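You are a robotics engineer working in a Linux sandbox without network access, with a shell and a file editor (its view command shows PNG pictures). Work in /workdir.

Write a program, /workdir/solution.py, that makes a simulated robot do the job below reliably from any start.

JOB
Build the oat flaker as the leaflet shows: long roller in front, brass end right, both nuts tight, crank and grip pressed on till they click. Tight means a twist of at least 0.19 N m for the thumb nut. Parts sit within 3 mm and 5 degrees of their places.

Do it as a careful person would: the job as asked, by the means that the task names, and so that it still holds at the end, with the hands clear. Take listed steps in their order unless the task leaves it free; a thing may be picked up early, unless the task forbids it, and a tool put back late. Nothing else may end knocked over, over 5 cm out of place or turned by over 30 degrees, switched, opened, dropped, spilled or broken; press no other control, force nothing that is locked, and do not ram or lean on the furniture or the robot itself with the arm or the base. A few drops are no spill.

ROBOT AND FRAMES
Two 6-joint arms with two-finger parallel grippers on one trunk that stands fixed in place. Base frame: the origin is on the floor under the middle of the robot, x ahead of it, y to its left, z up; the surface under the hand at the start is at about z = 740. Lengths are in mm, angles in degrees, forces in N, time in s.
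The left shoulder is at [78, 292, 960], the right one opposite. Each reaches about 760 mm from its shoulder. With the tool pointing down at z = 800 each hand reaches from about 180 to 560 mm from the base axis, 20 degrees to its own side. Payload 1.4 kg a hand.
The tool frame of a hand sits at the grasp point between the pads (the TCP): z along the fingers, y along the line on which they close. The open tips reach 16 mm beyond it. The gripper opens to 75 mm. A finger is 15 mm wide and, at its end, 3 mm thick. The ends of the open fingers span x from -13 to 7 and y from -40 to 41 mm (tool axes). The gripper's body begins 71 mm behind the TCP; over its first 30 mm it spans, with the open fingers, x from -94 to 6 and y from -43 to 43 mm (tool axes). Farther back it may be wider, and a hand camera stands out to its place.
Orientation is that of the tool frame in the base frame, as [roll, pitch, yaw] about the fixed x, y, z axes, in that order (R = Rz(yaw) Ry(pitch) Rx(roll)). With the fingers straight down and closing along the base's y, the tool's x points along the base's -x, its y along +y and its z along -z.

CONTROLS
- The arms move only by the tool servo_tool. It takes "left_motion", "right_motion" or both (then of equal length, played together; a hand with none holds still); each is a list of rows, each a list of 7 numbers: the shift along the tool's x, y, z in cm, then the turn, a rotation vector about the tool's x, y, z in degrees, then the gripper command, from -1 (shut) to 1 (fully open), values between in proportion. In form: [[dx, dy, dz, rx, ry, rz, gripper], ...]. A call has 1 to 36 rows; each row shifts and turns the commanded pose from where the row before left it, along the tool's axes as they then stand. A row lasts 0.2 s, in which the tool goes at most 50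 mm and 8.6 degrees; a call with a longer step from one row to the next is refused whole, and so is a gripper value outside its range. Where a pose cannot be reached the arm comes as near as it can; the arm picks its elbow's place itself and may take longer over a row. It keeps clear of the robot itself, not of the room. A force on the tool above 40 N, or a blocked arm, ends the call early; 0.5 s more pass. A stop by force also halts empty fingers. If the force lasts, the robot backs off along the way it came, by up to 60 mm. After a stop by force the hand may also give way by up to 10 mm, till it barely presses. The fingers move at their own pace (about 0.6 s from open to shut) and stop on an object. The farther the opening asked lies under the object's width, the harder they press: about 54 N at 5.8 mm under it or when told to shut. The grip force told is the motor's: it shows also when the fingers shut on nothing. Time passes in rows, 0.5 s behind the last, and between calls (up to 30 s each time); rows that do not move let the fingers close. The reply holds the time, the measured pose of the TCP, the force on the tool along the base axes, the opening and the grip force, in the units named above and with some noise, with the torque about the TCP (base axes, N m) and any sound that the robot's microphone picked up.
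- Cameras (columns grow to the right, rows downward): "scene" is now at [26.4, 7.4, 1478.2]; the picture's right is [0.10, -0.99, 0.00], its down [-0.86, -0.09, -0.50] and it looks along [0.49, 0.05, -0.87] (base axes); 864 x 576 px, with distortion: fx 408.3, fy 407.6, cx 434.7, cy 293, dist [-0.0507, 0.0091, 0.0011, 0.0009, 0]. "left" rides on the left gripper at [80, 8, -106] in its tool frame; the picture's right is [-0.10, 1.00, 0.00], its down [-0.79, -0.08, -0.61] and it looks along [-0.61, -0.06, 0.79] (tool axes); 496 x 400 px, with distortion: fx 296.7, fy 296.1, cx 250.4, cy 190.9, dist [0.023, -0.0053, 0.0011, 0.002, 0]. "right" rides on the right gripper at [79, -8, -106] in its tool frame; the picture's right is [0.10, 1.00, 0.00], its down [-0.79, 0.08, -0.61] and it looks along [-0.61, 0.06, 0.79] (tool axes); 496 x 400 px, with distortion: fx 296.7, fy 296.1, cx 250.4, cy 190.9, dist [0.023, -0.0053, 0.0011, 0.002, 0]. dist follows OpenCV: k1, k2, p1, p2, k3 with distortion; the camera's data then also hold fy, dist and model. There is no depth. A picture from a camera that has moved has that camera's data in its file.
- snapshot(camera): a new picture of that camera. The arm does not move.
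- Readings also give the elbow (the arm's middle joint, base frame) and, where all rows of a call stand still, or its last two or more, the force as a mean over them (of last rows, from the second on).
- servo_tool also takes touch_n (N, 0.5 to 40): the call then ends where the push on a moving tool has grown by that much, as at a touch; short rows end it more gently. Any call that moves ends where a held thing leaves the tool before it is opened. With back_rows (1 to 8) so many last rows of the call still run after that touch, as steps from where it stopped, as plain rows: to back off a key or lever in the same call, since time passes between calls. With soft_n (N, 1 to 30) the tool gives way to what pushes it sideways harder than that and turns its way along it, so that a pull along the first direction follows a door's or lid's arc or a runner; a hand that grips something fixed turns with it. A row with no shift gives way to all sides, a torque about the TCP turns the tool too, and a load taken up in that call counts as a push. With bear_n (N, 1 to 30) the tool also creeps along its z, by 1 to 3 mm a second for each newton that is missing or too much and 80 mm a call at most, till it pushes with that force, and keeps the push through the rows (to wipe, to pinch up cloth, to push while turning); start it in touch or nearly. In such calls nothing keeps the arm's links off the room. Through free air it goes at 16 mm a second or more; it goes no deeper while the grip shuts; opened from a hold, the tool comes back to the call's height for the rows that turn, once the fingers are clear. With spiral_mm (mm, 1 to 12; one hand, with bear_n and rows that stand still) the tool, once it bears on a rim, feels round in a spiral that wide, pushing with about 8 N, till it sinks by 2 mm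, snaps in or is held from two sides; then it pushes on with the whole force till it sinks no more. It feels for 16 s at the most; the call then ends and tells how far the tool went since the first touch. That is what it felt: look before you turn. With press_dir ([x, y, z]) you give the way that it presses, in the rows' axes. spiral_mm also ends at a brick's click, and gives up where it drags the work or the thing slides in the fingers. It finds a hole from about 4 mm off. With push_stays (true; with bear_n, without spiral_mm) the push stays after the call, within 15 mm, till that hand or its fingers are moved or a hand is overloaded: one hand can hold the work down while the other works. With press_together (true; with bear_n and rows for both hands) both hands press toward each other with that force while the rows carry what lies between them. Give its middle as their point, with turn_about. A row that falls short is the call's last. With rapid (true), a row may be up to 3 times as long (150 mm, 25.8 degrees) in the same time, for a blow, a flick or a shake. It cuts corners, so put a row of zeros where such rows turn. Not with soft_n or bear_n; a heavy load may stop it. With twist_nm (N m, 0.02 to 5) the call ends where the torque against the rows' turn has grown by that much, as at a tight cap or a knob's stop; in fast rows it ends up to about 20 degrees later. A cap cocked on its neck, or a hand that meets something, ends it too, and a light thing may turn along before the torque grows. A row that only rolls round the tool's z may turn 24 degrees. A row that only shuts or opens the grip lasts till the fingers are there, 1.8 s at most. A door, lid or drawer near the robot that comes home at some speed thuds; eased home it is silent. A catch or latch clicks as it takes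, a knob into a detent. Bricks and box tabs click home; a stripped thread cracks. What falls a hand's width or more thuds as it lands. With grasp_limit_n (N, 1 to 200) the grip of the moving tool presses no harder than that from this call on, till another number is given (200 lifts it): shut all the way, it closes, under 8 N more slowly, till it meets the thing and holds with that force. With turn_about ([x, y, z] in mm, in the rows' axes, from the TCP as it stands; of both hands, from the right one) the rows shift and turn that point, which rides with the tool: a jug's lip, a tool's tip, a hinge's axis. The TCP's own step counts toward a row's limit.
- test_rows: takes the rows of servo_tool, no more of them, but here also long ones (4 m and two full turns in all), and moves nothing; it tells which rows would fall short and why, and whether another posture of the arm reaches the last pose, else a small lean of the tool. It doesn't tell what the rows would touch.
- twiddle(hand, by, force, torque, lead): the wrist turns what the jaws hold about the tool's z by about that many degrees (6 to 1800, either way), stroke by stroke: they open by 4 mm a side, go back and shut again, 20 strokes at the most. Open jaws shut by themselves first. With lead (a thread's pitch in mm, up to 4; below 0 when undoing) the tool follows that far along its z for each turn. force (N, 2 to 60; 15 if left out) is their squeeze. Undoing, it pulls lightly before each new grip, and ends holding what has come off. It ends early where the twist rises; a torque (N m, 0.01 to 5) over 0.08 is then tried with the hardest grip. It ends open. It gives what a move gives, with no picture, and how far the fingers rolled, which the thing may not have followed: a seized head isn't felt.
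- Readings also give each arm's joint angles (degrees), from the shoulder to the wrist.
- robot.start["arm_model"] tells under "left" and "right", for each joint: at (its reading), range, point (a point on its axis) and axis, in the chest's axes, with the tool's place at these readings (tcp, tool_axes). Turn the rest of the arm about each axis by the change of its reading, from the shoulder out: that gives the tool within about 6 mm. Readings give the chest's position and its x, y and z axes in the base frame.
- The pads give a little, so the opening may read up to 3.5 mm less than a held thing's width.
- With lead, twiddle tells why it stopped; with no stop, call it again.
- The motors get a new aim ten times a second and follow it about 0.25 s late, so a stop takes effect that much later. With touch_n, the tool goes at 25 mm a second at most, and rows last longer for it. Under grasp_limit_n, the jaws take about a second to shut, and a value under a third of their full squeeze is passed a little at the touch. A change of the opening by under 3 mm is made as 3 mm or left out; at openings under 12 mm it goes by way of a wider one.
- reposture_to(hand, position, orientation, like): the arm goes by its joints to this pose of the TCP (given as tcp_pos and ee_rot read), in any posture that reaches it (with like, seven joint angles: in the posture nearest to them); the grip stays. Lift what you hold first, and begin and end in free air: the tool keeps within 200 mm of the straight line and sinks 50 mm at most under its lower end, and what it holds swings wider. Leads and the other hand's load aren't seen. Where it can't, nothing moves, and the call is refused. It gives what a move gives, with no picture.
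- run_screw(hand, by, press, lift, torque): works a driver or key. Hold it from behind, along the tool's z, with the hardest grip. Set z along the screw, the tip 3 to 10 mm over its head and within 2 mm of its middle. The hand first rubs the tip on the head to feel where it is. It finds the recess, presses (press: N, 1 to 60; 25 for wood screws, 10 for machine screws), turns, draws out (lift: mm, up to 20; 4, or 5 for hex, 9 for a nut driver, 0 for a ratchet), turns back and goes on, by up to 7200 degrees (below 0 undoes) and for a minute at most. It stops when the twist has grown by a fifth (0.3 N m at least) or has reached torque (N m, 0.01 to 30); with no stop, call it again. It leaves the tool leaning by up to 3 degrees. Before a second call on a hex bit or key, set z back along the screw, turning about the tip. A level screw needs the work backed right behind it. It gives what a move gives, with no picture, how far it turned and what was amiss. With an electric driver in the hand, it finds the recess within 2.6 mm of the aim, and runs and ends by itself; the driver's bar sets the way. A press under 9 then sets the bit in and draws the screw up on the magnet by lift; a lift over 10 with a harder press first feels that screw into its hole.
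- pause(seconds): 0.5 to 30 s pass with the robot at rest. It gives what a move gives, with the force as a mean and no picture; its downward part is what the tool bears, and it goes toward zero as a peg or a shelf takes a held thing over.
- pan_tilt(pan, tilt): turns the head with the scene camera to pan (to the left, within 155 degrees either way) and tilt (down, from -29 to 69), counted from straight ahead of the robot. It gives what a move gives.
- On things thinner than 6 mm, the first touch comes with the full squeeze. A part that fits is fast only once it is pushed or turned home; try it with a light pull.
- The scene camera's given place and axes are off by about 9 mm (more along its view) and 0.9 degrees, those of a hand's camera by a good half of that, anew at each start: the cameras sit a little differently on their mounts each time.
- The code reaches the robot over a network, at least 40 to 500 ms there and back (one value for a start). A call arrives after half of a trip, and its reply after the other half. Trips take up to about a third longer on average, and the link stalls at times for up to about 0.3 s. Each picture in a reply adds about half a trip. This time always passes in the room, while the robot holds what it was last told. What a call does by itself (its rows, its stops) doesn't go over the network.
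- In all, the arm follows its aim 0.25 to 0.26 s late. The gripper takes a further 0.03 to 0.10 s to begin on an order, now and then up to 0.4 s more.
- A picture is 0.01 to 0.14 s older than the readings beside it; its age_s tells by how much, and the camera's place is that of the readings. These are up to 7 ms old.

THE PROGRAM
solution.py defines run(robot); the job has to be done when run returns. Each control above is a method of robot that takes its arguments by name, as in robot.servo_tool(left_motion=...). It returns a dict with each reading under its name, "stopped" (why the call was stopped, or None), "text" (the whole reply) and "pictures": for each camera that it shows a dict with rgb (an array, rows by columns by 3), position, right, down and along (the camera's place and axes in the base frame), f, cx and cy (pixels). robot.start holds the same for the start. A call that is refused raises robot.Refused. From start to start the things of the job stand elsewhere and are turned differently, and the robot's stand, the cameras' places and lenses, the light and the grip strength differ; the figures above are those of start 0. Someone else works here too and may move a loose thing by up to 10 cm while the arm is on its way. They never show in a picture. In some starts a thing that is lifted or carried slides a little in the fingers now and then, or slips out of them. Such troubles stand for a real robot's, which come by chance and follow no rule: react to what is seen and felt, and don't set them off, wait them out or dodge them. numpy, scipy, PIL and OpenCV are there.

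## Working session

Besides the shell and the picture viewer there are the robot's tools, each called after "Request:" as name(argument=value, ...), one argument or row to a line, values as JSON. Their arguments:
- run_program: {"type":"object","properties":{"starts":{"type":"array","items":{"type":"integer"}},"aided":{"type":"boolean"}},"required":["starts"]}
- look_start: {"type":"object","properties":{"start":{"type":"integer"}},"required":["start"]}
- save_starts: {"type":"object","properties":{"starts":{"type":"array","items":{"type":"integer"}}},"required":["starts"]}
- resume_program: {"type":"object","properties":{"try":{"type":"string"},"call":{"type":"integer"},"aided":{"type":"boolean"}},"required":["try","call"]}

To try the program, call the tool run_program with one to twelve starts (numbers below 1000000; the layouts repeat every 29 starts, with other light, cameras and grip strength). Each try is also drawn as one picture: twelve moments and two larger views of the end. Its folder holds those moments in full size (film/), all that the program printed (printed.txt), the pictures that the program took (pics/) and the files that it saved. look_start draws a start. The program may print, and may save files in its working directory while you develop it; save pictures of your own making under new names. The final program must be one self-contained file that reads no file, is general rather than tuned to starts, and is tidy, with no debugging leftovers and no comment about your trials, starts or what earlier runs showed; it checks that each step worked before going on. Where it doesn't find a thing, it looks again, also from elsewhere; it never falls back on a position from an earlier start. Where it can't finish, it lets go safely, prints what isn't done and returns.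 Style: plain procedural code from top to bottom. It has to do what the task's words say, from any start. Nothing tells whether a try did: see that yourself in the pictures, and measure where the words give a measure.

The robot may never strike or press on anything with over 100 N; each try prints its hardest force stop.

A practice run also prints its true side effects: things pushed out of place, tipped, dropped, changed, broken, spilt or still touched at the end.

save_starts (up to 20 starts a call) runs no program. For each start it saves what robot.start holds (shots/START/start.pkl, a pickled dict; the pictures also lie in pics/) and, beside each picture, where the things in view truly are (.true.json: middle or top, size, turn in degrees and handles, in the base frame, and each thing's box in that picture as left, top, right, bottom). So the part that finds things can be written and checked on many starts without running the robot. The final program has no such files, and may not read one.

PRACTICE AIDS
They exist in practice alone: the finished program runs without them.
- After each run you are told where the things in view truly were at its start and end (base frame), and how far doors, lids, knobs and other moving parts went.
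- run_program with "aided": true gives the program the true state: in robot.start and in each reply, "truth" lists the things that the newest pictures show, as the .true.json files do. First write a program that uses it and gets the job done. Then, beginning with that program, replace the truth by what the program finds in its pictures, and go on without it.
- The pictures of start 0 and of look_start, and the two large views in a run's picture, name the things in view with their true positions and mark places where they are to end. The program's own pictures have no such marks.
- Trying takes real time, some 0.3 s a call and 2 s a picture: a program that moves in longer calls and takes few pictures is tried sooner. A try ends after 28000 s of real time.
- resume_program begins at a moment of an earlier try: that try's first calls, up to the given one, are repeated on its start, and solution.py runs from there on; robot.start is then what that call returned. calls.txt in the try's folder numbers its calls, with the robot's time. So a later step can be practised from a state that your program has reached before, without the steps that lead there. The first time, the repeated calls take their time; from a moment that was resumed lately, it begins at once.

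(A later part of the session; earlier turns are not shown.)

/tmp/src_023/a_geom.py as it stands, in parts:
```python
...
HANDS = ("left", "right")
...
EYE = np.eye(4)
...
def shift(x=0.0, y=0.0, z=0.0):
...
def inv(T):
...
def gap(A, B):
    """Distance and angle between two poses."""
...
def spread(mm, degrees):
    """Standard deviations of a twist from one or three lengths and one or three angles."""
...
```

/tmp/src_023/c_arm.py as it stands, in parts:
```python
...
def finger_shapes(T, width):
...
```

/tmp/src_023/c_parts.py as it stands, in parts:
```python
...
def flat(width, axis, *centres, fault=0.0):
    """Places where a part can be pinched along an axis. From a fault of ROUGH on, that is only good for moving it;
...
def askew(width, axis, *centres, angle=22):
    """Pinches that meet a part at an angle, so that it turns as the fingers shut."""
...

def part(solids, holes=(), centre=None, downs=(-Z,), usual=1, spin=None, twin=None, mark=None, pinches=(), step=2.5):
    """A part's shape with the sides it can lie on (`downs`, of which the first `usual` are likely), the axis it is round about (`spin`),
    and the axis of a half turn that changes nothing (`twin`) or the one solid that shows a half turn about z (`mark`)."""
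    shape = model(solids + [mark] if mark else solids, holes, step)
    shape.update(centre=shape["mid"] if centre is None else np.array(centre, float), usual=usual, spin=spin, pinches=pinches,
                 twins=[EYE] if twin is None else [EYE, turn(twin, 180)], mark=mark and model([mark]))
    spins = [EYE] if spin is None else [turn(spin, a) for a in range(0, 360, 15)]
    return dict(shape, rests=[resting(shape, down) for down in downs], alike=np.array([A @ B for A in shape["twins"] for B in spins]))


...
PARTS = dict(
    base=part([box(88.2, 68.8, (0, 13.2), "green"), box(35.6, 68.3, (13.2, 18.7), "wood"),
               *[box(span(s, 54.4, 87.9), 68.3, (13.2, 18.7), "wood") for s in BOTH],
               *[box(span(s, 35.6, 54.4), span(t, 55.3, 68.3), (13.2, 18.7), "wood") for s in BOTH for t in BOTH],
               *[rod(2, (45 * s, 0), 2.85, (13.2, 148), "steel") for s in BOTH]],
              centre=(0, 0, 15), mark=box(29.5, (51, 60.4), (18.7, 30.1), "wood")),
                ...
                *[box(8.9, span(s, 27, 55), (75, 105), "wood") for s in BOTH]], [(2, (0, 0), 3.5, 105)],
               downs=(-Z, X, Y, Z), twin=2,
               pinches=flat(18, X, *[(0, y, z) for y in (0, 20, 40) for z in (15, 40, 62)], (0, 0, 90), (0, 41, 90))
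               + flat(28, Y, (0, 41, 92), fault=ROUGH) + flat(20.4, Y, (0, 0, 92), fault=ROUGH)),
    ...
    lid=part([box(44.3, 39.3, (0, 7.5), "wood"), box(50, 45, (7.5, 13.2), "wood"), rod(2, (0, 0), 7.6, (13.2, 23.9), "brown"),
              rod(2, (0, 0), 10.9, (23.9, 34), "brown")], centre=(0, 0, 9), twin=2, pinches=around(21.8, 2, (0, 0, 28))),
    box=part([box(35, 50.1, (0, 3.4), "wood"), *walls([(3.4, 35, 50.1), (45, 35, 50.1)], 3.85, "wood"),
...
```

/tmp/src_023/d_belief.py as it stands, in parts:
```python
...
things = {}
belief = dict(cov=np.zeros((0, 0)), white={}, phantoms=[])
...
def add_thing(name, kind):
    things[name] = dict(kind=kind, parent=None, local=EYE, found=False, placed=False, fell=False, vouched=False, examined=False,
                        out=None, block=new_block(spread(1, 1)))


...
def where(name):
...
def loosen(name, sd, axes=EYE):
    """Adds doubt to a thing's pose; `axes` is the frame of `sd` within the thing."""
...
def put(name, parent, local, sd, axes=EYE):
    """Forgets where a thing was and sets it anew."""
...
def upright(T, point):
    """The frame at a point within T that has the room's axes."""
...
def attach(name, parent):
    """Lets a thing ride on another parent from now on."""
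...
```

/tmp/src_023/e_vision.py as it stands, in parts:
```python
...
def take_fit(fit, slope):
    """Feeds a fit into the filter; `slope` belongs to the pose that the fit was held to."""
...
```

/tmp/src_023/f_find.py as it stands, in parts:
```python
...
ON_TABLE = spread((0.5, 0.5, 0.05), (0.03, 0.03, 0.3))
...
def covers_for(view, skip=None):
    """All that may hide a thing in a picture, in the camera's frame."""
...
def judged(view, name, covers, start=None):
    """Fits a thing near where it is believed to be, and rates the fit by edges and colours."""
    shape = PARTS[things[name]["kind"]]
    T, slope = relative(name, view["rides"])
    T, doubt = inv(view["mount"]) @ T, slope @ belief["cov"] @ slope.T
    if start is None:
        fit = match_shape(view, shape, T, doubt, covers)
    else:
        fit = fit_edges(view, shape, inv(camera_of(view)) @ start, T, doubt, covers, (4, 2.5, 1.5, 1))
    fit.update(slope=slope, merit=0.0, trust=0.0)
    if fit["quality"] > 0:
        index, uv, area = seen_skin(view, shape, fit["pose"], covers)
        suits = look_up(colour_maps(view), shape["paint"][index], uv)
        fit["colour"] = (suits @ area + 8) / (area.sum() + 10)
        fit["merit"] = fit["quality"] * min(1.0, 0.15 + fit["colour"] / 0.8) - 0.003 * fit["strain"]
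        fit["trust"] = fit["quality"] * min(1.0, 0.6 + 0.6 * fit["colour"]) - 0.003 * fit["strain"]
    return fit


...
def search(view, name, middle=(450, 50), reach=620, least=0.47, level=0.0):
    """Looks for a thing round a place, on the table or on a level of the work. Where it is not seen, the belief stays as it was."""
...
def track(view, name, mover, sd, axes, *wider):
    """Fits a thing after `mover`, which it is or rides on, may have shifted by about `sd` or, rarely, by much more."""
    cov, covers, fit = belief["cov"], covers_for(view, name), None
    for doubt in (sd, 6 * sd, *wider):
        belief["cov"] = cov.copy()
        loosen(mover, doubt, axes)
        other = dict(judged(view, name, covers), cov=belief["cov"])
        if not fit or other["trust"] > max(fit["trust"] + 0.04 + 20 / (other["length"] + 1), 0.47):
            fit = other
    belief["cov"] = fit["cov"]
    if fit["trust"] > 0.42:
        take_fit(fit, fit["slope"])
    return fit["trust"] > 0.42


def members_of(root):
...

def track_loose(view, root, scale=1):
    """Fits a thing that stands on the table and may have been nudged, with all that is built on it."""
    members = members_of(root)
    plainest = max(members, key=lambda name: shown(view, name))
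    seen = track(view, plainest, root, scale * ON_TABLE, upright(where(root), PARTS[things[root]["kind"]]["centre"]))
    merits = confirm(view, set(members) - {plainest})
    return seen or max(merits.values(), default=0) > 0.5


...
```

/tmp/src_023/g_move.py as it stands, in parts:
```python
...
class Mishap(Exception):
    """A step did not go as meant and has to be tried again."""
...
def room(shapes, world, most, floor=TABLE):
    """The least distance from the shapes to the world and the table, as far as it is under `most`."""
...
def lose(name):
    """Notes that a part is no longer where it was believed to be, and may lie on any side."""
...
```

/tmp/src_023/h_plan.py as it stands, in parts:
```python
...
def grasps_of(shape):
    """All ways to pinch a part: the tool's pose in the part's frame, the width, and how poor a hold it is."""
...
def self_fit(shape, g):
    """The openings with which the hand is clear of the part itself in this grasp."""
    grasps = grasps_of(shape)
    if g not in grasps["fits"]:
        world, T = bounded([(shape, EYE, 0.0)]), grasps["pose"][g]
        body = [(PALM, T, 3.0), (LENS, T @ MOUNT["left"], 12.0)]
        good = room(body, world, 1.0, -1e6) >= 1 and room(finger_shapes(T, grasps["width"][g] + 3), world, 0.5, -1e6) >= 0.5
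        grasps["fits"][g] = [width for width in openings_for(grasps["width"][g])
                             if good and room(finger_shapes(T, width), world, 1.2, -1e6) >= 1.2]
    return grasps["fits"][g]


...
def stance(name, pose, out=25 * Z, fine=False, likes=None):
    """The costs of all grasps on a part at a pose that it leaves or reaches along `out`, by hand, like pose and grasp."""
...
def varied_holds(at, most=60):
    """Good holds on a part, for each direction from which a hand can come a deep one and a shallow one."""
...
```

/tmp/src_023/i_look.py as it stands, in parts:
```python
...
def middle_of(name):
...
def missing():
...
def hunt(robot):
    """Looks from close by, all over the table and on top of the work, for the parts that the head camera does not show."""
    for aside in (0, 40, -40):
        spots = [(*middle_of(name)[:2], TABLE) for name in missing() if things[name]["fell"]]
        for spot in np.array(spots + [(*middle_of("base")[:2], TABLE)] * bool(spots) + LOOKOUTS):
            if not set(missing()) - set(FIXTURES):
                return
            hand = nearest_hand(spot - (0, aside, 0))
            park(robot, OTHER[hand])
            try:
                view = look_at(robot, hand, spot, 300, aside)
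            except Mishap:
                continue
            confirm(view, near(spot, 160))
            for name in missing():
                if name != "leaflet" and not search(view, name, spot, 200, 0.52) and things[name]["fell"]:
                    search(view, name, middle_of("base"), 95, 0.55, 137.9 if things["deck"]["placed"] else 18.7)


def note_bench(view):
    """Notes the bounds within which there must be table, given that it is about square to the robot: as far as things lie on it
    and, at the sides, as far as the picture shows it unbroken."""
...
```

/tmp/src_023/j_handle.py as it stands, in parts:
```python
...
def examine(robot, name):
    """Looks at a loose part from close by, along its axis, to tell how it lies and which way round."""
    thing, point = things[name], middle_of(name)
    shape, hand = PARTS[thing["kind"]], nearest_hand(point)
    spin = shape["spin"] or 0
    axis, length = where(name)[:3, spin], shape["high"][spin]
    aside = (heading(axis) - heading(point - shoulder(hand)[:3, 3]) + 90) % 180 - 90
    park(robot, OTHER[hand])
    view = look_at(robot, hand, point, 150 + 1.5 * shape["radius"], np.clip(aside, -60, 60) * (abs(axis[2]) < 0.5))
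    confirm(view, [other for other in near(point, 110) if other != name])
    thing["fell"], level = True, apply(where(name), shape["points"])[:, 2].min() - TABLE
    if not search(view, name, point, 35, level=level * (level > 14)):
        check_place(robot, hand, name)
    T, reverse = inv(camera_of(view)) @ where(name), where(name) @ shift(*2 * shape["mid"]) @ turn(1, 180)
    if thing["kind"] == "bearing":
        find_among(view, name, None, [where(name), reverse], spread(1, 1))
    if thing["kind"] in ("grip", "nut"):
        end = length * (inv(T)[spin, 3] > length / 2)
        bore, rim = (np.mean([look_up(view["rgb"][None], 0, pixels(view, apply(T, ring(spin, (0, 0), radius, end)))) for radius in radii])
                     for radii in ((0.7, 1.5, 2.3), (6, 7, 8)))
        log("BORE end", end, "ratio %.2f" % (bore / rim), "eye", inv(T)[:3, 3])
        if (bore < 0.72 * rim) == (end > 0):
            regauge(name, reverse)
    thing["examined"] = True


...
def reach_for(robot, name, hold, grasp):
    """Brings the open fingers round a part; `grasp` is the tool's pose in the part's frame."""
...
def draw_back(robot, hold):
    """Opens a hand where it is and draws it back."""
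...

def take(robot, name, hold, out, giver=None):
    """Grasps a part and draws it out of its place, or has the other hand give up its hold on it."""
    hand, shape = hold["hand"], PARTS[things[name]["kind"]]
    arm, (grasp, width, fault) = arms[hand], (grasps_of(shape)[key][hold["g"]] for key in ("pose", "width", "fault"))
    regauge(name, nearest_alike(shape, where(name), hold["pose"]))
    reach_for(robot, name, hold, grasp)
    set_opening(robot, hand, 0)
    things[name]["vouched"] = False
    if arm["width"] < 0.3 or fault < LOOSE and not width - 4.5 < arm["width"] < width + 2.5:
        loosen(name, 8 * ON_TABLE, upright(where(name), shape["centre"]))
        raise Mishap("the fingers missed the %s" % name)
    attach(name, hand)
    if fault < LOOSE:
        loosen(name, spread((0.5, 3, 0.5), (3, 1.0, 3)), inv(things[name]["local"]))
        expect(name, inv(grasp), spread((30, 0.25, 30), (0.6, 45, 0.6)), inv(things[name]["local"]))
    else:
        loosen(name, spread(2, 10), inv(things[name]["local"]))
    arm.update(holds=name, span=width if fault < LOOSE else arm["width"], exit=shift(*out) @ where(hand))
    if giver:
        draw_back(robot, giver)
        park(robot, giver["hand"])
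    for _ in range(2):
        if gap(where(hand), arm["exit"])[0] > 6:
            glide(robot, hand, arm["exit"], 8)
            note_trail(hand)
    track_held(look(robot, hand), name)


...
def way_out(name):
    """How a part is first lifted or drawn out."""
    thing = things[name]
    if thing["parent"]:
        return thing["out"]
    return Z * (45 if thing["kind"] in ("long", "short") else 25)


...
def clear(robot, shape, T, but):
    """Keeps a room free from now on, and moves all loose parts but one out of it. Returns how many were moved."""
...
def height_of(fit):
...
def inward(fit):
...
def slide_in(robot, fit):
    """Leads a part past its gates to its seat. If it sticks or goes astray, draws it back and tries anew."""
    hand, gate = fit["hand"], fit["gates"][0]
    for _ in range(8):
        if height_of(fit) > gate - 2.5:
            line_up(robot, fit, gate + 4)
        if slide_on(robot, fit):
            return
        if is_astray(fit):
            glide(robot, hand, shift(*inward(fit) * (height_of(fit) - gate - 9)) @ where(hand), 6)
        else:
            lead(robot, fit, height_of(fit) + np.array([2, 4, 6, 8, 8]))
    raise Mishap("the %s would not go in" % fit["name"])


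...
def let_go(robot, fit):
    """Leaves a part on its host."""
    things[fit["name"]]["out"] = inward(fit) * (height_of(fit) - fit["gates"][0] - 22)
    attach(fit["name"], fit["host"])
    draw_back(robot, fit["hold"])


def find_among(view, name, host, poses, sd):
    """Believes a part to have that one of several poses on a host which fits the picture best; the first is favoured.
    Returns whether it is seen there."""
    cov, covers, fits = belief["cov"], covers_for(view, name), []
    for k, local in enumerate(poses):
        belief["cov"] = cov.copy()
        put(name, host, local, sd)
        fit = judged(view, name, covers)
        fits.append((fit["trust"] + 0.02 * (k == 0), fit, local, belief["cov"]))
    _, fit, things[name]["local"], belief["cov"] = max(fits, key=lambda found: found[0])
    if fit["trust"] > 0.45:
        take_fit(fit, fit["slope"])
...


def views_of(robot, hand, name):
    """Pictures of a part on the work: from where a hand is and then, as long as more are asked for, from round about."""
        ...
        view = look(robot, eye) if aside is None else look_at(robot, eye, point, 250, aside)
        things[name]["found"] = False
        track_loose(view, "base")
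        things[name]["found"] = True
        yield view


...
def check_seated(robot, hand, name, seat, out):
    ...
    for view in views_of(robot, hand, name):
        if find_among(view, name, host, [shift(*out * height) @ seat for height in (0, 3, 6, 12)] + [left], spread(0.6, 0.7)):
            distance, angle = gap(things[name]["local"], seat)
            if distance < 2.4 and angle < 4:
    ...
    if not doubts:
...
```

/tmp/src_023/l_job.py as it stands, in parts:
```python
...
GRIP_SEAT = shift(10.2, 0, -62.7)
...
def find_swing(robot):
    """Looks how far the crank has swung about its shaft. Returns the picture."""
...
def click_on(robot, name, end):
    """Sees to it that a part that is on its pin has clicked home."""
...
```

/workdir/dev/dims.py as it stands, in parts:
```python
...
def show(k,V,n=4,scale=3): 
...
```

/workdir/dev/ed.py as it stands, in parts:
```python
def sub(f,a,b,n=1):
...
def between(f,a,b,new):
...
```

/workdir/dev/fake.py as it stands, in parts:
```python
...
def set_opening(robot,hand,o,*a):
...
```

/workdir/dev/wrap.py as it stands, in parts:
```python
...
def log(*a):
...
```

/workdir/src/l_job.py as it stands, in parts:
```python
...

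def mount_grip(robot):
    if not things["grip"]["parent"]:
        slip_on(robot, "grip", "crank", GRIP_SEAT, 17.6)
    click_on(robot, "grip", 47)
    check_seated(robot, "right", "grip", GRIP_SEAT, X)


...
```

```bash
cd /workdir && awk '$1+0>=128 && $1+0<=160' runs/023_start72/log.txt | grep -v confirm | cut -c1-230 | head -40; cat /tmp/c.py
```

```text
 128   352  travel left [ 220.  520. 1010.] None ->   
 129   352  hunt 
 129   352 ==== STEP 2 cheek
 129   352 fetch cheek [406.  50. 754.] [  0.  -0. 158.]
 129   352  common_grasp {..} {..} -> ([left g591 open34 cost0.3 way[-22.  -4.  39.]],[left g591 open34 cost0.4 way[-22.   1.  39.]])  
 129   352  take cheek 2 [left g591 open34 cost0.3 way[-22.  -4.  39.]] [ 0.  0. 25.]
 129   352   reach_for cheek 2 [left g591 open34 cost0.3 way[-22.  -4.  39.]] [ 0. -5. 67.]
 130   356    travel left [486. 310. 885.] 34.0 ->   
 130   356    is_in_place left cheek 2
 131   356     track cheek 2 True m0.76/q0.77/L608/s2 m0.78/q0.79/L598/s1 moved [ 0.4 -0.  -0.1 -0.1 -0.1  0. ]
 131   356    is_in_place  -> True  
 133   365    is_in_place left cheek 2
 134   365     track cheek 2 True m0.75/q0.76/L833/s3 m0.76/q0.77/L832/s2 moved [-0.2 -0.2  0.4 -0.1 -0.2  0.1]
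 134   365    is_in_place  -> True  
 136   370   set_opening left 0 ->   
 139   373   track cheek 2 True m0.69/q0.69/L962/s1 m0.73/q0.74/L770/s2 moved [-0.1  2.3  1.4  1.7  0.1  0. ]
 139   373 fetch  -> (cheek 2,[left g591 open34 cost0.4 way[-22.   1.  39.]])  
 139   373 insert <cheek 2>
 140   380  travel left [401.  50. 978.] ->   
 141   380  track cheek 2 True m0.73/q0.74/L936/s6 m0.69/q0.79/L822/s3 moved [ 0.1  0.  11.9 -0.1 -0.1 -0. ]
 141   380  track cheek 1 True m0.71/q0.71/L346/s2 m0.72/q0.73/L346/s0 moved [-0.7  0.  -0.  -0.   0.1  0.3]
 141   380  inspect <cheek 2> -> True off [ -3.4  -2.7 169.5] rot [ 0.8  0.5 -0.1] F [-2.  2. -2.] 
 142   385  slide_in <cheek 2>
 142   385   line_up <cheek 2> 140
 144   390 MISHAP the left hand met something
 144   390 recover 
 145   392  put_away left
 145   392   set_down cheek 2 [left g591 open34 cost0.2 way[-22.   0.  39.]]
 146   397    travel left [554. 268. 819.] ->   
 147   397    track cheek 2 True m0.70/q0.70/L820/s0 m0.71/q0.71/L820/s0 moved [-0.1  0.4  0.2  0.3  0.   0. ]
 150   406 recover 
 151   408  put_away left
 151   408   set_down cheek 2 [left g591 open34 cost0.2 way[-22.   0.  39.]]
 152   409    travel left [554. 268. 819.] ->   
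 153   409    track cheek 2 True m0.66/q0.66/L810/s0 m0.66/q0.66/L811/s0 moved [ 0.1 -0.5 -0.2 -0.3 -0.1  0. ]
 157   421    set_opening left 34.0 ->   
 158   424    is_in_place left cheek 2
 159   424     track cheek 2 True m0.76/q0.76/L650/s1 m0.76/q0.76/L649/s0 moved [ 0.7  0.5 -0.2 -0.1 -0.1  0.1]
 159   424    is_in_place  -> True  
 159   424 refresh 
exec(open('/workdir/dev/base.py').read())
def records(f):
    out=[]
    with open(f,'rb') as h:
        while True:
            try: out.append(pickle.load(h))
            except Exception: return out
run,h,a,b=sys.argv[1],sys.argv[2],int(sys.argv[3]),int(sys.argv[4])
for c in records('/workdir/runs/%s/calls.pkl'%run):
    if a<=c[0]<=b:
        T=reading_in(c[3],h); print(c[0],len(c[2].get(h+'_motion',[])),T[:3,3],'aim-read',(c[4][h]-T)[:3,3],joints_for(h,c[4][h])-joints_for(h,T),'F',c[3][h+'_ft_force'],c[3][h+'_grip_width'],'q',joints_for(h,T).round())
```

```bash
cd /workdir && export OMP_NUM_THREADS=1 OPENBLAS_NUM_THREADS=1 && python3 /tmp/c.py 023_start72 left 130 157; grep -c "met something" runs/02[0-3]_*/log.txt | grep -v ":0"
```

```text
130 13 [476.8 308.8 895.4] aim-read [-0.26 -2.43 -5.92] [-0.46  0.74  0.33 -0.6  -0.34 -0.13] F [-0.4, 0.7, 1.1] 33.5 q [  0.  15.  97.  35.  -6. -12.]
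132 21 [509.4 308.  829. ] aim-read [-1.14 -0.03 -2.42] [-0.05  0.31 -0.02  0.14 -0.13  0.  ] F [0.3, 0.4, 0.3] 33.5 q [  0.  28.  94.  25.  -6. -12.]
133 11 [508.7 310.6 833. ] aim-read [-0.41  0.05 -2.77] [-0.03  0.47 -0.18  0.13 -0.12 -0.09] F [-1.0, 0.0, -0.6] 33.5 q [  0.  28.  94.  26.  -6. -11.]
135 14 [520.2 314.1 811.7] aim-read [-0.25  0.12 -2.32] [-0.04  0.45 -0.3   0.25 -0.16  0.04] F [-1.6, 0.4, -0.9] 33.5 q [  1.  33.  92.  23.  -5. -11.]
136 3 [520.4 314.3 812. ] aim-read [-0.45 -0.08 -2.62] [-0.07  0.45 -0.22  0.17 -0.17  0.02] F [-1.8, -0.3, 0.3] 17.6 q [  1.  33.  92.  23.  -5. -11.]
137 5 [514.2 314.4 827.9] aim-read [5.79 0.06 6.64] [-0.1  -0.47 -0.43 -0.52 -0.29 -0.08] F [-2.3, 0.0, -4.0] 17.6 q [  1.  31.  91.  29.  -5. -11.]
138 2 [519.5 313.7 837.4] aim-read [6.53 0.69 6.38] [ 0.01 -0.44 -0.21 -1.1  -0.22 -0.11] F [1.6, 0.0, -1.9] 17.6 q [  1.  30.  90.  28.  -5. -11.]
140 24 [386.6  44.3 983.1] aim-read [ 1.9  -4.22  0.88] [ 0.26  1.14 -1.84  0.93  1.31  0.09] F [-1.9, 2.3, -1.8] 17.6 q [-42.  15.  75.  64. -19. -39.]
142 14 [392.8  37.7 963.5] aim-read [-1.86 -1.84 -5.07] [ 0.18  0.88 -0.41  0.6   1.24 -0.61] F [-1.1, 0.8, 0.9] 17.6 q [-42.  17.  78.  59. -18. -38.]
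143 12 [391.6  38.3 962.9] aim-read [ -4.5   -0.08 -14.  ] [ 0.21  1.89 -0.22  1.13  1.47 -0.52] F [-2.2, 2.6, 3.4] 17.6 q [-42.  15.  80.  58. -18. -39.]
144 3 [393.   37.4 964.2] aim-read [ 0.72 -3.47 -0.46] [ 0.3   0.88 -1.27  0.73  1.49 -0.01] F [-2.2, 2.3, -1.7] 17.6 q [-42.  16.  79.  58. -19. -39.]
145 5 [391.4  38.8 981.4] aim-read [-0.88 -2.98  2.98] [ 0.31  0.81 -2.04  1.85  1.7  -0.19] F [-0.2, 1.4, -2.4] 17.6 q [-42.  16.  74.  64. -18. -39.]
146 22 [546.1 263.1 829.6] aim-read [-1.76 -0.66 -6.07] [ 0.09  0.74 -0.   -0.01  0.6   0.16] F [-2.8, 0.4, -0.6] 17.6 q [-5. 36. 82. 31. -4. -8.]
148 14 [552.1 262.1 812.4] aim-read [ -9.88  -0.58 -13.24] [-0.04  0.99  0.83  0.48  0.36  0.  ] F [0.0, -0.2, 0.5] 17.6 q [-5. 39. 82. 28. -3. -8.]
149 12 [551.4 262.5 811.8] aim-read [-16.81  -0.89 -19.21] [-0.16  1.34  1.23  1.3   0.25 -0.32] F [-1.3, -0.6, 1.3] 17.6 q [-5. 39. 82. 27. -3. -8.]
150 3 [554.  263.9 812.3] aim-read [-4.59 -2.04 -6.62] [-0.13  0.45  0.55 -0.05  0.46  0.04] F [-4.8, 0.1, -0.7] 17.6 q [-5. 39. 81. 27. -3. -8.]
151 4 [547.1 262.6 819.4] aim-read [-4.63 -1.01 -1.97] [-0.02 -0.08  0.27  0.77  0.36 -0.22] F [0.9, -0.4, -2.9] 17.6 q [-5. 38. 81. 30. -3. -8.]
152 2 [544.1 263.1 822.7] aim-read [ 0.16 -0.86  0.48] [-0.1  -0.06  0.01 -0.03 -0.05 -0.16] F [0.8, 0.5, -1.4] 17.6 q [-5. 37. 81. 31. -3. -8.]
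154 13 [547.2 261.9 812.5] aim-read [-2.5  -0.63 -6.56] [-0.12  0.78  0.01  0.08 -0.02  0.2 ] F [-2.2, -0.5, -0.3] 17.6 q [-5. 38. 83. 28. -3. -8.]
155 12 [549.  262.7 812. ] aim-read [ -6.93  -1.19 -12.71] [-0.2   1.24  0.45  0.16  0.08  0.16] F [1.2, 0.6, 2.3] 17.6 q [-5. 38. 82. 28. -3. -8.]
156 9 [549.5 261.5 810.5] aim-read [-12.13  -0.53 -29.24] [-0.15  2.97  1.36 -1.3   0.16  0.21] F [-0.2, 0.2, 8.3] 17.6 q [-5. 38. 83. 27. -3. -8.]
157 3 [544.5 262.1 796.7] aim-read [ -7.13  -1.13 -15.44] [-0.17  1.4   1.13 -1.12  0.18  0.25] F [1.0, -0.5, 2.8] 33.5 q [-5. 40. 83. 27. -3. -8.]
runs/021_start17/log.txt:1
runs/021_start19/log.txt:2
runs/022_start33/log.txt:1
runs/022_start36/log.txt:1
runs/023_start65/log.txt:12
runs/023_start72/log.txt:1
```

```bash
cd /workdir && python3 - <<'EOF'
import re,glob,numpy as np
for f in sorted(glob.glob('/workdir/runs/023_*/log.txt')):
    for l in open(f):
        m=re.search(r'^ *(\d+) .*track (.*) True (m\S+) (m\S+) moved \[(.*)\]',l)
        if m:
            d=np.array(m[5].split(),float)
            if (np.linalg.norm(d[:3])>4.5 or np.linalg.norm(d[3:])>6) and int(m[1])<1300: print(f[-10:-8],m[1],m[2],m[3],m[4],d)
EOF
```

```text
61 300 bearing 2 m0.69/q0.80/L393/s13 m0.83/q0.85/L339/s7 [ 0.2  4.9  1.5 13.8 -0.8  0. ]
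61 1029 crank m0.33/q0.35/L644/s8 m0.54/q0.54/L615/s2 [-0.1 -0.1 -0.2  9.2  0.1 -0.5]
61 1141 hopper m0.53/q0.56/L1963/s9 m0.50/q0.54/L1961/s14 [ 4.7 -0.5 -0.5  0.3 -3.1  0.3]
62 97 base m0.74/q0.76/L2782/s6 m0.75/q0.76/L2782/s5 [ 3.2  3.7  1.4  0.1  0.3 -2. ]
62 238 bearing 3 m0.44/q0.49/L613/s17 m0.47/q0.50/L603/s12 [ -5.6   6.    1.8   1.2   3.7 -20.9]
62 246 bearing 3 m0.68/q0.71/L651/s11 m0.69/q0.71/L657/s9 [ 0.3 -2.  -0.1 -0.  -0.  -9.3]
62 295 bearing 1 m0.44/q0.47/L601/s8 m0.64/q0.67/L616/s8 [ 9.5 -1.4  0.4  0.   0.1  0.8]
62 906 base m0.66/q0.67/L631/s4 m0.74/q0.76/L598/s9 [-4.2 -3.  -0.9  0.1  0.6 -0.9]
65 79 base m0.40/q0.44/L2585/s13 m0.67/q0.71/L2535/s14 [-3.8 -9.7 -0.4 -0.9  0.2  0.1]
65 98 base m0.74/q0.77/L1750/s10 m0.75/q0.77/L1756/s7 [ 3.1  2.5  1.4 -0.  -0.1 -6.7]
66 115 base m0.55/q0.62/L1992/s24 m0.57/q0.62/L1994/s18 [-1.9  8.6  2.7  0.3  0.3 -5.6]
66 899 crank m0.56/q0.59/L653/s11 m0.59/q0.59/L648/s0 [-0.2  0.4  0.   6.6 -0.   0. ]
66 940 grip m0.75/q0.80/L236/s14 m0.78/q0.81/L236/s8 [ 4.6 -5.8  0.9  0.  -0.  -0.4]
66 953 crank m0.41/q0.48/L265/s24 m0.64/q0.65/L260/s5 [-3.3  0.5 -0.4 10.6  0.1  0.5]
68 126 base m0.78/q0.79/L2665/s3 m0.78/q0.79/L2671/s2 [-4.5  0.6  0.8 -0.1  0.1  0.7]
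68 212 bearing 4 m0.67/q0.69/L617/s5 m0.65/q0.65/L633/s0 [ 0.   0.4 -3.1  6.1  0.  -0.1]
68 427 keeper 2 m0.82/q0.85/L573/s11 m0.84/q0.85/L576/s6 [-5.1  1.9 -2.  -0.1  0.  -0.2]
68 827 lid m0.46/q0.48/L1115/s7 m0.56/q0.57/L1118/s4 [ 2.9  5.7  0.3 -0.1  0.3 -0.1]
68 928 base m0.66/q0.67/L539/s3 m0.74/q0.75/L531/s4 [-4.6  0.1 -0.1 -0.   0.1 -0.8]
68 1020 lid m0.47/q0.47/L1282/s1 m0.51/q0.52/L1123/s3 [ 3.8  2.9 -2.  -0.1 -0.8 -0.2]
69 202 bearing 3 m0.54/q0.54/L390/s1 m0.64/q0.65/L344/s3 [ 0.3  3.1 -0.1  6.8  0.4 -0. ]
72 90 base m0.74/q0.76/L2700/s6 m0.75/q0.76/L2700/s4 [ 2.6  3.9  1.2 -0.1  0.  -3.9]
72 141 cheek 2 m0.73/q0.74/L936/s6 m0.69/q0.79/L822/s3 [ 0.1  0.  11.9 -0.1 -0.1 -0. ]
72 226 bearing 1 m0.53/q0.54/L675/s0 m0.63/q0.65/L685/s6 [ -0.   -4.7   1.2 -14.4   0.    0. ]
72 264 bearing 1 m0.53/q0.58/L670/s17 m0.57/q0.59/L688/s7 [ -0.1  -5.9   3.8 -15.1   0.2  -0. ]
72 365 bearing 1 m0.39/q0.43/L647/s14 m0.52/q0.55/L631/s11 [-0.  11.7  0.2  0.  -0.1  0.7]
72 985 crank m0.88/q0.91/L96/s11 m0.90/q0.90/L100/s0 [ 0.1  0.1  0.   6.7 -0.  -0. ]
74 112 base m0.71/q0.74/L2864/s10 m0.71/q0.74/L2865/s7 [ 3.7  5.1  1.5  0.  -0.  -4.7]
74 949 box m0.57/q0.60/L1278/s8 m0.62/q0.66/L1386/s7 [ 3.8 -4.2  1.   0.1 -0.1  0.4]
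74 955 box m0.33/q0.44/L1724/s23 m0.67/q0.75/L1725/s6 [-4.9  5.6 -0.7 -0.  -0.  -0.3]
77 43 bearing 4 m0.53/q0.56/L541/s9 m0.41/q0.43/L580/s6 [ -0.2  -0.1   1.8   1.8   1.2 -29.7]
77 279 bearing 4 m0.58/q0.62/L617/s13 m0.68/q0.71/L621/s9 [  0.1  -2.4  -2.6 -17.   -0.4  -0. ]
77 359 long m0.38/q0.42/L652/s0 m0.70/q0.72/L648/s6 [ 0.7 -5.5 -1.6  0.1  0.3 -0.3]
82 743 crank m0.60/q0.67/L564/s22 m0.65/q0.69/L566/s14 [-1.4 -7.9  5.6  7.6 -0.5  0.4]
82 825 grip m0.64/q0.78/L218/s4 m0.63/q0.74/L223/s1 [-3.7  0.4  3.1 -0.1  2.9 -0.1]
85 69 grip m0.49/q0.74/L187/s7 m0.51/q0.74/L187/s4 [  1.1   0.3  -4.4  -0.1 -10.7  -0.2]
85 260 bearing 4 m0.61/q0.62/L574/s2 m0.61/q0.62/L571/s1 [0.1 3.6 0.2 6.1 0.  0. ]
85 455 keeper 2 m0.37/q0.72/L367/s1 m0.51/q0.77/L475/s4 [ 4.6  4.3 -0.1 -0.  -0.  -0.6]
85 458 keeper 2 m0.12/q0.21/L188/s2 m0.63/q0.85/L379/s4 [-4.  -4.4 -0.   0.1 -0.   0.2]
85 466 keeper 2 m0.33/q0.72/L357/s2 m0.71/q0.74/L430/s3 [ 4.5 -1.4  0.1  0.   0.  -0.5]
85 469 keeper 2 m0.51/q0.79/L373/s6 m0.89/q0.96/L320/s3 [-4.4  1.8 -0.1 -0.  -0.   0.9]
85 476 keeper 2 m0.31/q0.70/L363/s1 m0.44/q0.78/L469/s3 [ 4.7  3.1  0.  -0.   0.  -0. ]
85 489 keeper 2 m0.30/q0.60/L349/s16 m0.36/q0.74/L476/s3 [ 4.4  3.3 -0.1 -0.   0.  -0.2]
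85 1280 crank m0.68/q0.71/L882/s9 m0.69/q0.71/L894/s4 [ 4.8  0.7 -5.6 -0.  -2.8 -0.1]
85 1289 crank m0.58/q0.59/L516/s3 m0.71/q0.73/L596/s5 [-0.5 -0.9  5.2  0.6  0.1  0.1]
```

```bash
cd /workdir && cat dev/ed.py && cat > /tmp/e.py <<'EOF'
exec(open('/workdir/dev/ed.py').read())
# --- bore test, re-examination
sub('src/j_handle.py','''        log("BORE end", end, "ratio %.2f" % (bore / rim), "eye", inv(T)[:3, 3])
        if (bore < 0.72 * rim) == (end > 0):''','''        log("BORE end", end, "ratio %.2f" % (bore / rim), "eye", inv(T)[:3, 3])
        if (bore < 0.45 * rim) == (end > 0):''')
sub('src/j_handle.py','''    raise Mishap("the %s would not go in" % fit["name"])''','''    things[fit["name"]].update(examined=False, fell=True)
    raise Mishap("the %s would not go in" % fit["name"])''')
# --- a missed grasp
sub('src/j_handle.py','''        loosen(name, 8 * ON_TABLE, upright(where(name), shape["centre"]))
        raise Mishap("the fingers missed the %s" % name)
    attach(name, hand)
''','''        note_miss(name, grasp, hand)
        raise Mishap("the fingers missed the %s" % name)
    things[name]["missed"] = False
    attach(name, hand)
''')
sub('src/j_handle.py','''def take(robot, name, hold, out, giver=None):''','''def note_miss(name, grasp, hand):
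    """After a grasp has failed, like ones are shunned. A part that is missed twice running has to be looked for anew."""
    thing, shape = things[name], PARTS[things[name]["kind"]]
    shape["grasps"]["cost"] += [0.8 * (distance < 12 and angle < 35) for distance, angle in (gap(T, grasp) for T in shape["grasps"]["pose"])]
    loosen(name, 8 * ON_TABLE, upright(where(name), shape["centre"]))
    if thing["missed"] and thing["parent"] not in HANDS:
        lose(name)
    thing["missed"] = not thing["missed"]


def take(robot, name, hold, out, giver=None):''')
sub('src/j_handle.py','note_miss(name, grasp, hand)\n        raise','note_miss(name, grasp)\n        raise')
sub('src/j_handle.py','def note_miss(name, grasp, hand):','def note_miss(name, grasp):')
sub('src/d_belief.py','''examined=False,
                        out=None, block''','''examined=False,
                        missed=False, lenience=0.0, out=None, block''')
sub('src/h_plan.py','''        good = room(body, world, 1.0, -1e6) >= 1 and room(finger_shapes(T, grasps["width"][g] + 3), world, 0.5, -1e6) >= 0.5
''','''        good = room(body, world, 1.0, -1e6) >= 1 and all(
            room(finger_shapes(T, grasps["width"][g] + more), world, need, -1e6) >= need for more, need in ((3, 0.5), (6, 2.0)))
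''')
# --- faint parts, lenience after a hunt in vain
sub('src/f_find.py','''    if fit["quality"] > 0:
        index, uv, area''','''    if fit["quality"] > 0:
        fit["quality"] += shape["faint"] + things[name]["lenience"]
        index, uv, area''')
sub('src/c_parts.py','mark=None, pinches=(), step=2.5):','mark=None, faint=0.0, pinches=(), step=2.5):')
sub('src/c_parts.py','''or the one solid that shows a half turn about z (`mark`)."""''','''or the one solid that shows a half turn about z (`mark`).
    `faint` is the share of its edges that hardly show."""''')
sub('src/c_parts.py','usual=usual, spin=spin, pinches=pinches,','usual=usual, spin=spin, faint=faint, pinches=pinches,')
sub('src/c_parts.py','downs=(-Z, X, Y, Z), twin=2,\n                pinches=flat(3, X','downs=(-Z, X, Y, Z), twin=2, faint=0.1,\n                pinches=flat(3, X')
sub('src/c_parts.py','centre=(0, 0, 9), twin=2, pinches','centre=(0, 0, 9), twin=2, faint=0.1, pinches')
sub('src/i_look.py','''                    search(view, name, middle_of("base"), 95, 0.55, 137.9 if things["deck"]["placed"] else 18.7)
''','''                    search(view, name, middle_of("base"), 95, 0.55, 137.9 if things["deck"]["placed"] else 18.7)
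    belief["phantoms"].clear()
    for name in missing():
        things[name]["lenience"] = min(things[name]["lenience"] + 0.04, 0.12)
''')
sub('src/i_look.py','''for the parts that the head camera does not show."""''','''for the parts that the head camera does not show.
    If that is in vain, they are judged less strictly from then on."""''')
# --- tracking
between('src/f_find.py','    cov, covers, fit = belief["cov"], covers_for(view, name), None','    belief["cov"] = fit["cov"]','''    cov, covers, fit, best = belief["cov"], covers_for(view, name), None, 0.0
    for doubt in (sd, 6 * sd, *wider):
        belief["cov"] = cov.copy()
        loosen(mover, doubt, axes)
        other = dict(judged(view, name, covers), cov=belief["cov"])
        if not fit or other["trust"] > max(best + 0.04 + 20 / (other["length"] + 1), 0.47):
            fit = other
        best = max(best, other["trust"])
''')
sub('src/f_find.py','''def track_loose(view, root, scale=1):
    """Fits a thing that stands on the table and may have been nudged, with all that is built on it."""
    members = members_of(root)
''','''def track_loose(view, root, scale=1, but=None):
    """Fits a thing that stands on the table and may have been nudged, with all that is built on it."""
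    members = [name for name in members_of(root) if name != but]
''')
sub('src/j_handle.py','''        things[name]["found"] = False
        track_loose(view, "base")
        things[name]["found"] = True
''','''        track_loose(view, "base", but=name)
''')
# --- a part that lies askew on the work
between('src/j_handle.py','def find_among(view, name, host, poses, sd):','def views_of(','''def find_among(view, name, host, poses, sd, least=0.45):
    """Believes a part to have that one of several poses on a host which fits the picture best; the first is favoured.
    Returns whether it is seen there; if not, the belief stays as it was."""
    before, cov, covers, fits = dict(things[name]), belief["cov"], covers_for(view, name), []
    for k, local in enumerate(poses):
        belief["cov"] = cov.copy()
        put(name, host, local, sd)
        fit = judged(view, name, covers)
        fits.append((fit["trust"] + 0.02 * (k == 0), fit, local, belief["cov"]))
    _, fit, things[name]["local"], belief["cov"] = max(fits, key=lambda found: found[0])
    if fit["trust"] > least:
        take_fit(fit, fit["slope"])
        return True
    things[name].update(before)
    belief["cov"] = cov
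    return False


''')
sub('src/j_handle.py','''        if find_among(view, name, host, [shift(*out * height) @ seat for height in (0, 3, 6, 12)] + [left], spread(0.6, 0.7)):
''','''        if (find_among(view, name, host, [shift(*out * height) @ seat for height in (0, 3, 6, 12)] + [left], spread(0.6, 0.7))
                or find_among(view, name, host, [shift(*out * height) @ seat for height in range(4, 40, 5)], spread(5, 4), 0.65)):
''')
sub('src/j_handle.py','''    things[fit["name"]]["out"] = inward(fit) * (height_of(fit) - fit["gates"][0] - 22)
''','''    things[fit["name"]]["out"] = -inward(fit), where(fit["name"])[:3, 3] + inward(fit) * (height_of(fit) - fit["gates"][0] - 22)
''')
sub('src/j_handle.py','''    if thing["parent"]:
        return thing["out"]
''','''    if thing["parent"]:
        way, free_at = thing["out"]
        return way * max((free_at - where(name)[:3, 3]) @ way, 20)
''')
# --- crank straight down
sub('src/l_job.py','''def mount_grip(robot):''','''def hang_straight(robot):
    """Draws the grip under the shaft with a light pinch if the crank has come to rest askew."""
    for _ in range(2):
        hub = inv(where("base")) @ where("crank")
        straight = where("base") @ shift(*hub[:3, 3]) @ GRIP_SEAT
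        holds = gap(hub, EYE)[1] > 2.5 and varied_holds(stance("grip", straight, 0 * Z, likes=EYE[None]), 8)
        if not holds:
            return
        hold = min(holds, key=lambda hold: hold["cost"])
        hold["opening"] += 14
        reach_for(robot, "base", hold, inv(where("base")) @ straight @ grasps_of(PARTS["grip"])["pose"][hold["g"]])
        set_opening(robot, hold["hand"], 0, 8)
        draw_back(robot, hold)
        find_swing(robot)


def mount_grip(robot):''')
sub('src/l_job.py','''    click_on(robot, "grip", 47)
''','''    click_on(robot, "grip", 47)
    hang_straight(robot)
''')
EOF
python3 /tmp/e.py && python3 dev/undef.py; sed -n 1,200p dev/fake.py | head -120; cat dev/all.sh
```

```text
def sub(f,a,b,n=1):
    f='/workdir/'+f; s=open(f).read(); assert a in s,(f,a); open(f,'w').write(s.replace(a,b,n))
def between(f,a,b,new):
    f='/workdir/'+f; s=open(f).read(); i=s.index(a); j=s.index(b,i) if b else len(s); open(f,'w').write(s[:i]+new+s[j:])
unused ['_begin', 'after_tight', 'finger_shape', 'mount_bearing', 'os', 'screw_nut']
# offline dry run of the planning: kinematic robot, no pictures.  fake.py layouts...
exec(open('/workdir/dev/base.py').read())
import traceback
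sys.path.insert(0,'/workdir/dev'); from lay import layout
KIND={'flaker base':'base','flaker cheek':'cheek','bearing keeper':'keeper','bronze bearing':'bearing','short roller':'short','long roller':'long','flaker deck':'deck','flaker hopper':'hopper','flaker hopper lid':'lid','flake box':'box','thumb nut':'nut'}
OUT=[]
def setup(s):
    arms.clear(); things.clear(); belief.update(cov=np.zeros((0,0)),white={},phantoms=[],reserved=[],clicked=False)
    f='/workdir/dev/states/%d.pkl'%s
    for h in HANDS:
        arms[h]=dict(error=ARM_USUAL.copy(),block=new_block(ARM_SPREAD),reading=PARKED[h],aim=PARKED[h],opening=75.,width=75.,holds=None,span=0.,exit=None,trail=np.zeros(6),free=np.zeros(6),force=np.zeros(3),torque=np.zeros(3)); note_reading(h,PARKED[h])
    add_thing('scene',None)
    for kind,count in STOCK.items():
        for k in range(count): add_thing(kind if count==1 else '%s %d'%(kind,k+1),kind)
    def place(kind,T):
        n=[n for n in missing() if things[n]['kind']==kind]
        if n: lay(n[0],T,.5,.5); things[n[0]]['found']=True
    if os.path.exists(f):
        for n,t in pickle.load(open(f,'rb'))['things'].items():
            if t['found']: place(t['kind'],t['local'])
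    else:
        for x in layout(s):
            k=KIND.get(x['name'])
            if k:
                T=turn(2,x['yaw']+(90 if k in('long','short') else 0))@PARTS[k]['rests'][0]; c=apply(T,PARTS[k]['mid']); place(k,shift(x['centre'][0]-c[0],x['centre'][1]-c[1],TABLE)@T)
        m=(middle_of('short')+apply(where('long'),(0,0,0)))/2; place('rack',shift(m[0],m[1],TABLE)@turn(2,heading(where('short')[:3,0])))
        b=where('base')[:3,3]; place('leaflet',shift(b[0]+180,b[1],TABLE)@turn(2,-90))
        rng=np.random.default_rng(s)
        for n in missing():
            k=things[n]['kind']
            if k:
                for _ in range(999):
                    T=shift(rng.uniform(320,480),rng.uniform(-350,100),TABLE)@turn(2,rng.uniform(0,360))@PARTS[k]['rests'][rng.integers(PARTS[k]['usual']) if k=='grip' else 0]
                    if all(clearance(PARTS[k],T,o,U,30)>=30 for o,U in known_shapes(n)): place(k,T); break
    note_bench()
def play(robot,paths,**kw):
    for h,p in paths.items():
        T=p[-1].copy(); u,_,v=np.linalg.svd(T[:3,:3]); T[:3,:3]=u@v; arms[h]['aim']=T; note_reading(h,T); arms[h]['width']=max(arms[h]['opening'],arms[h]['span'],5.7)
    return dict(text='',stopped=None)
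look=lambda *a:None
track_loose=track_held=inspect=is_in_place=lambda *a:True
confirm=lambda *a:None
def refresh(robot):
    for h in HANDS: park(robot,h)
def find_among(view,name,host,poses,sd):
    put(name,host,poses[0],spread(.3,.3)); return True
settle=lambda robot,hand,goal,*a,**k: glide(robot,hand,goal)
def insert(robot,fit):
    travel(robot,fit['hand'],tool_over(fit,fit['gates'][0]+22)); glide(robot,fit['hand'],tool_over(fit,5 if things[fit['name']]['kind']=='nut' else 0)); T=where(fit['hand'])
    OUT.append('%s%d'%(fit['hand'][0],np.degrees(np.arccos(min(1,-T[2,2]))))); belief['clicked']=False
_take,_aside,_slide,_so=take,move_aside,plan_slide,set_opening
W={}
def take(robot,name,hold,out,*a):
    if a: OUT.append('H')
    W[hold['hand']]=grasps_of(PARTS[things[name]['kind']])['width'][hold['g']]; _take(robot,name,hold,out,*a); W.clear()
def set_opening(robot,hand,o,*a):
    _so(robot,hand,o,*a)
    if o==0 and hand in W: arms[hand]['width']=W[hand]
_sd=set_down
def set_down(robot,name,hold): OUT.append('~'+name[:4]+'%d'%grasps_of(PARTS[things[name]['kind']])['fault'][hold['g']]); _sd(robot,name,hold)
def plan_slide(path,*a):
    g,c=_slide(path,*a); OUT.append('S%d/%d(%s)'%(c,len(path),','.join("%d@%d"%(x["height"],np.degrees(np.arccos(-x["axes"][2,2]))) for x in g))); return g,c
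if os.path.exists('/workdir/dev/fake2.py'): exec(open('/workdir/dev/fake2.py').read())
def keep(f): pickle.dump(dict(arms=arms,things=things,belief=belief),open(f,'wb'))
def back(s,k):
    S=pickle.load(open('/tmp/fk/%d_%d.pkl'%(s,k),'rb')); arms.clear(); things.clear(); arms.update(S['arms']); things.update(S['things']); belief.update(S['belief'])
os.makedirs('/tmp/fk',exist_ok=True)
if __name__=='__main__':
  for s in map(int,sys.argv[1:]):
    setup(s); OUT.clear(); t0=time.time(); worst=0; first=int(os.environ.get('F',0))
    if first:
        if not os.path.exists('/tmp/fk/%d_%d.pkl'%(s,first)): continue
        back(s,first)
    for k,(label,step,*d) in list(enumerate(STEPS))[first:int(os.environ.get('N',99))]:
        t1=time.time(); keep('/tmp/fk/%d_%d.pkl'%(s,k))
        try: refresh(None); step(None,*d); worst=max(worst,time.time()-t1)
        except Mishap as e: OUT.append('\n   FAIL %d %s: %s'%(k,label,e)); keep('/tmp/fk/%d_99.pkl'%s); break
    print(s,'%.0fs/%.0f'%(time.time()-t0,worst),' '.join(OUT),flush=True)
cd /workdir; export OMP_NUM_THREADS=1 OPENBLAS_NUM_THREADS=1
python3 dev/fake.py $(seq 0 2 28) > /tmp/a.txt 2>&1 & python3 dev/fake.py $(seq 1 2 28) > /tmp/b.txt 2>&1; wait; cat /tmp/a.txt /tmp/b.txt
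```

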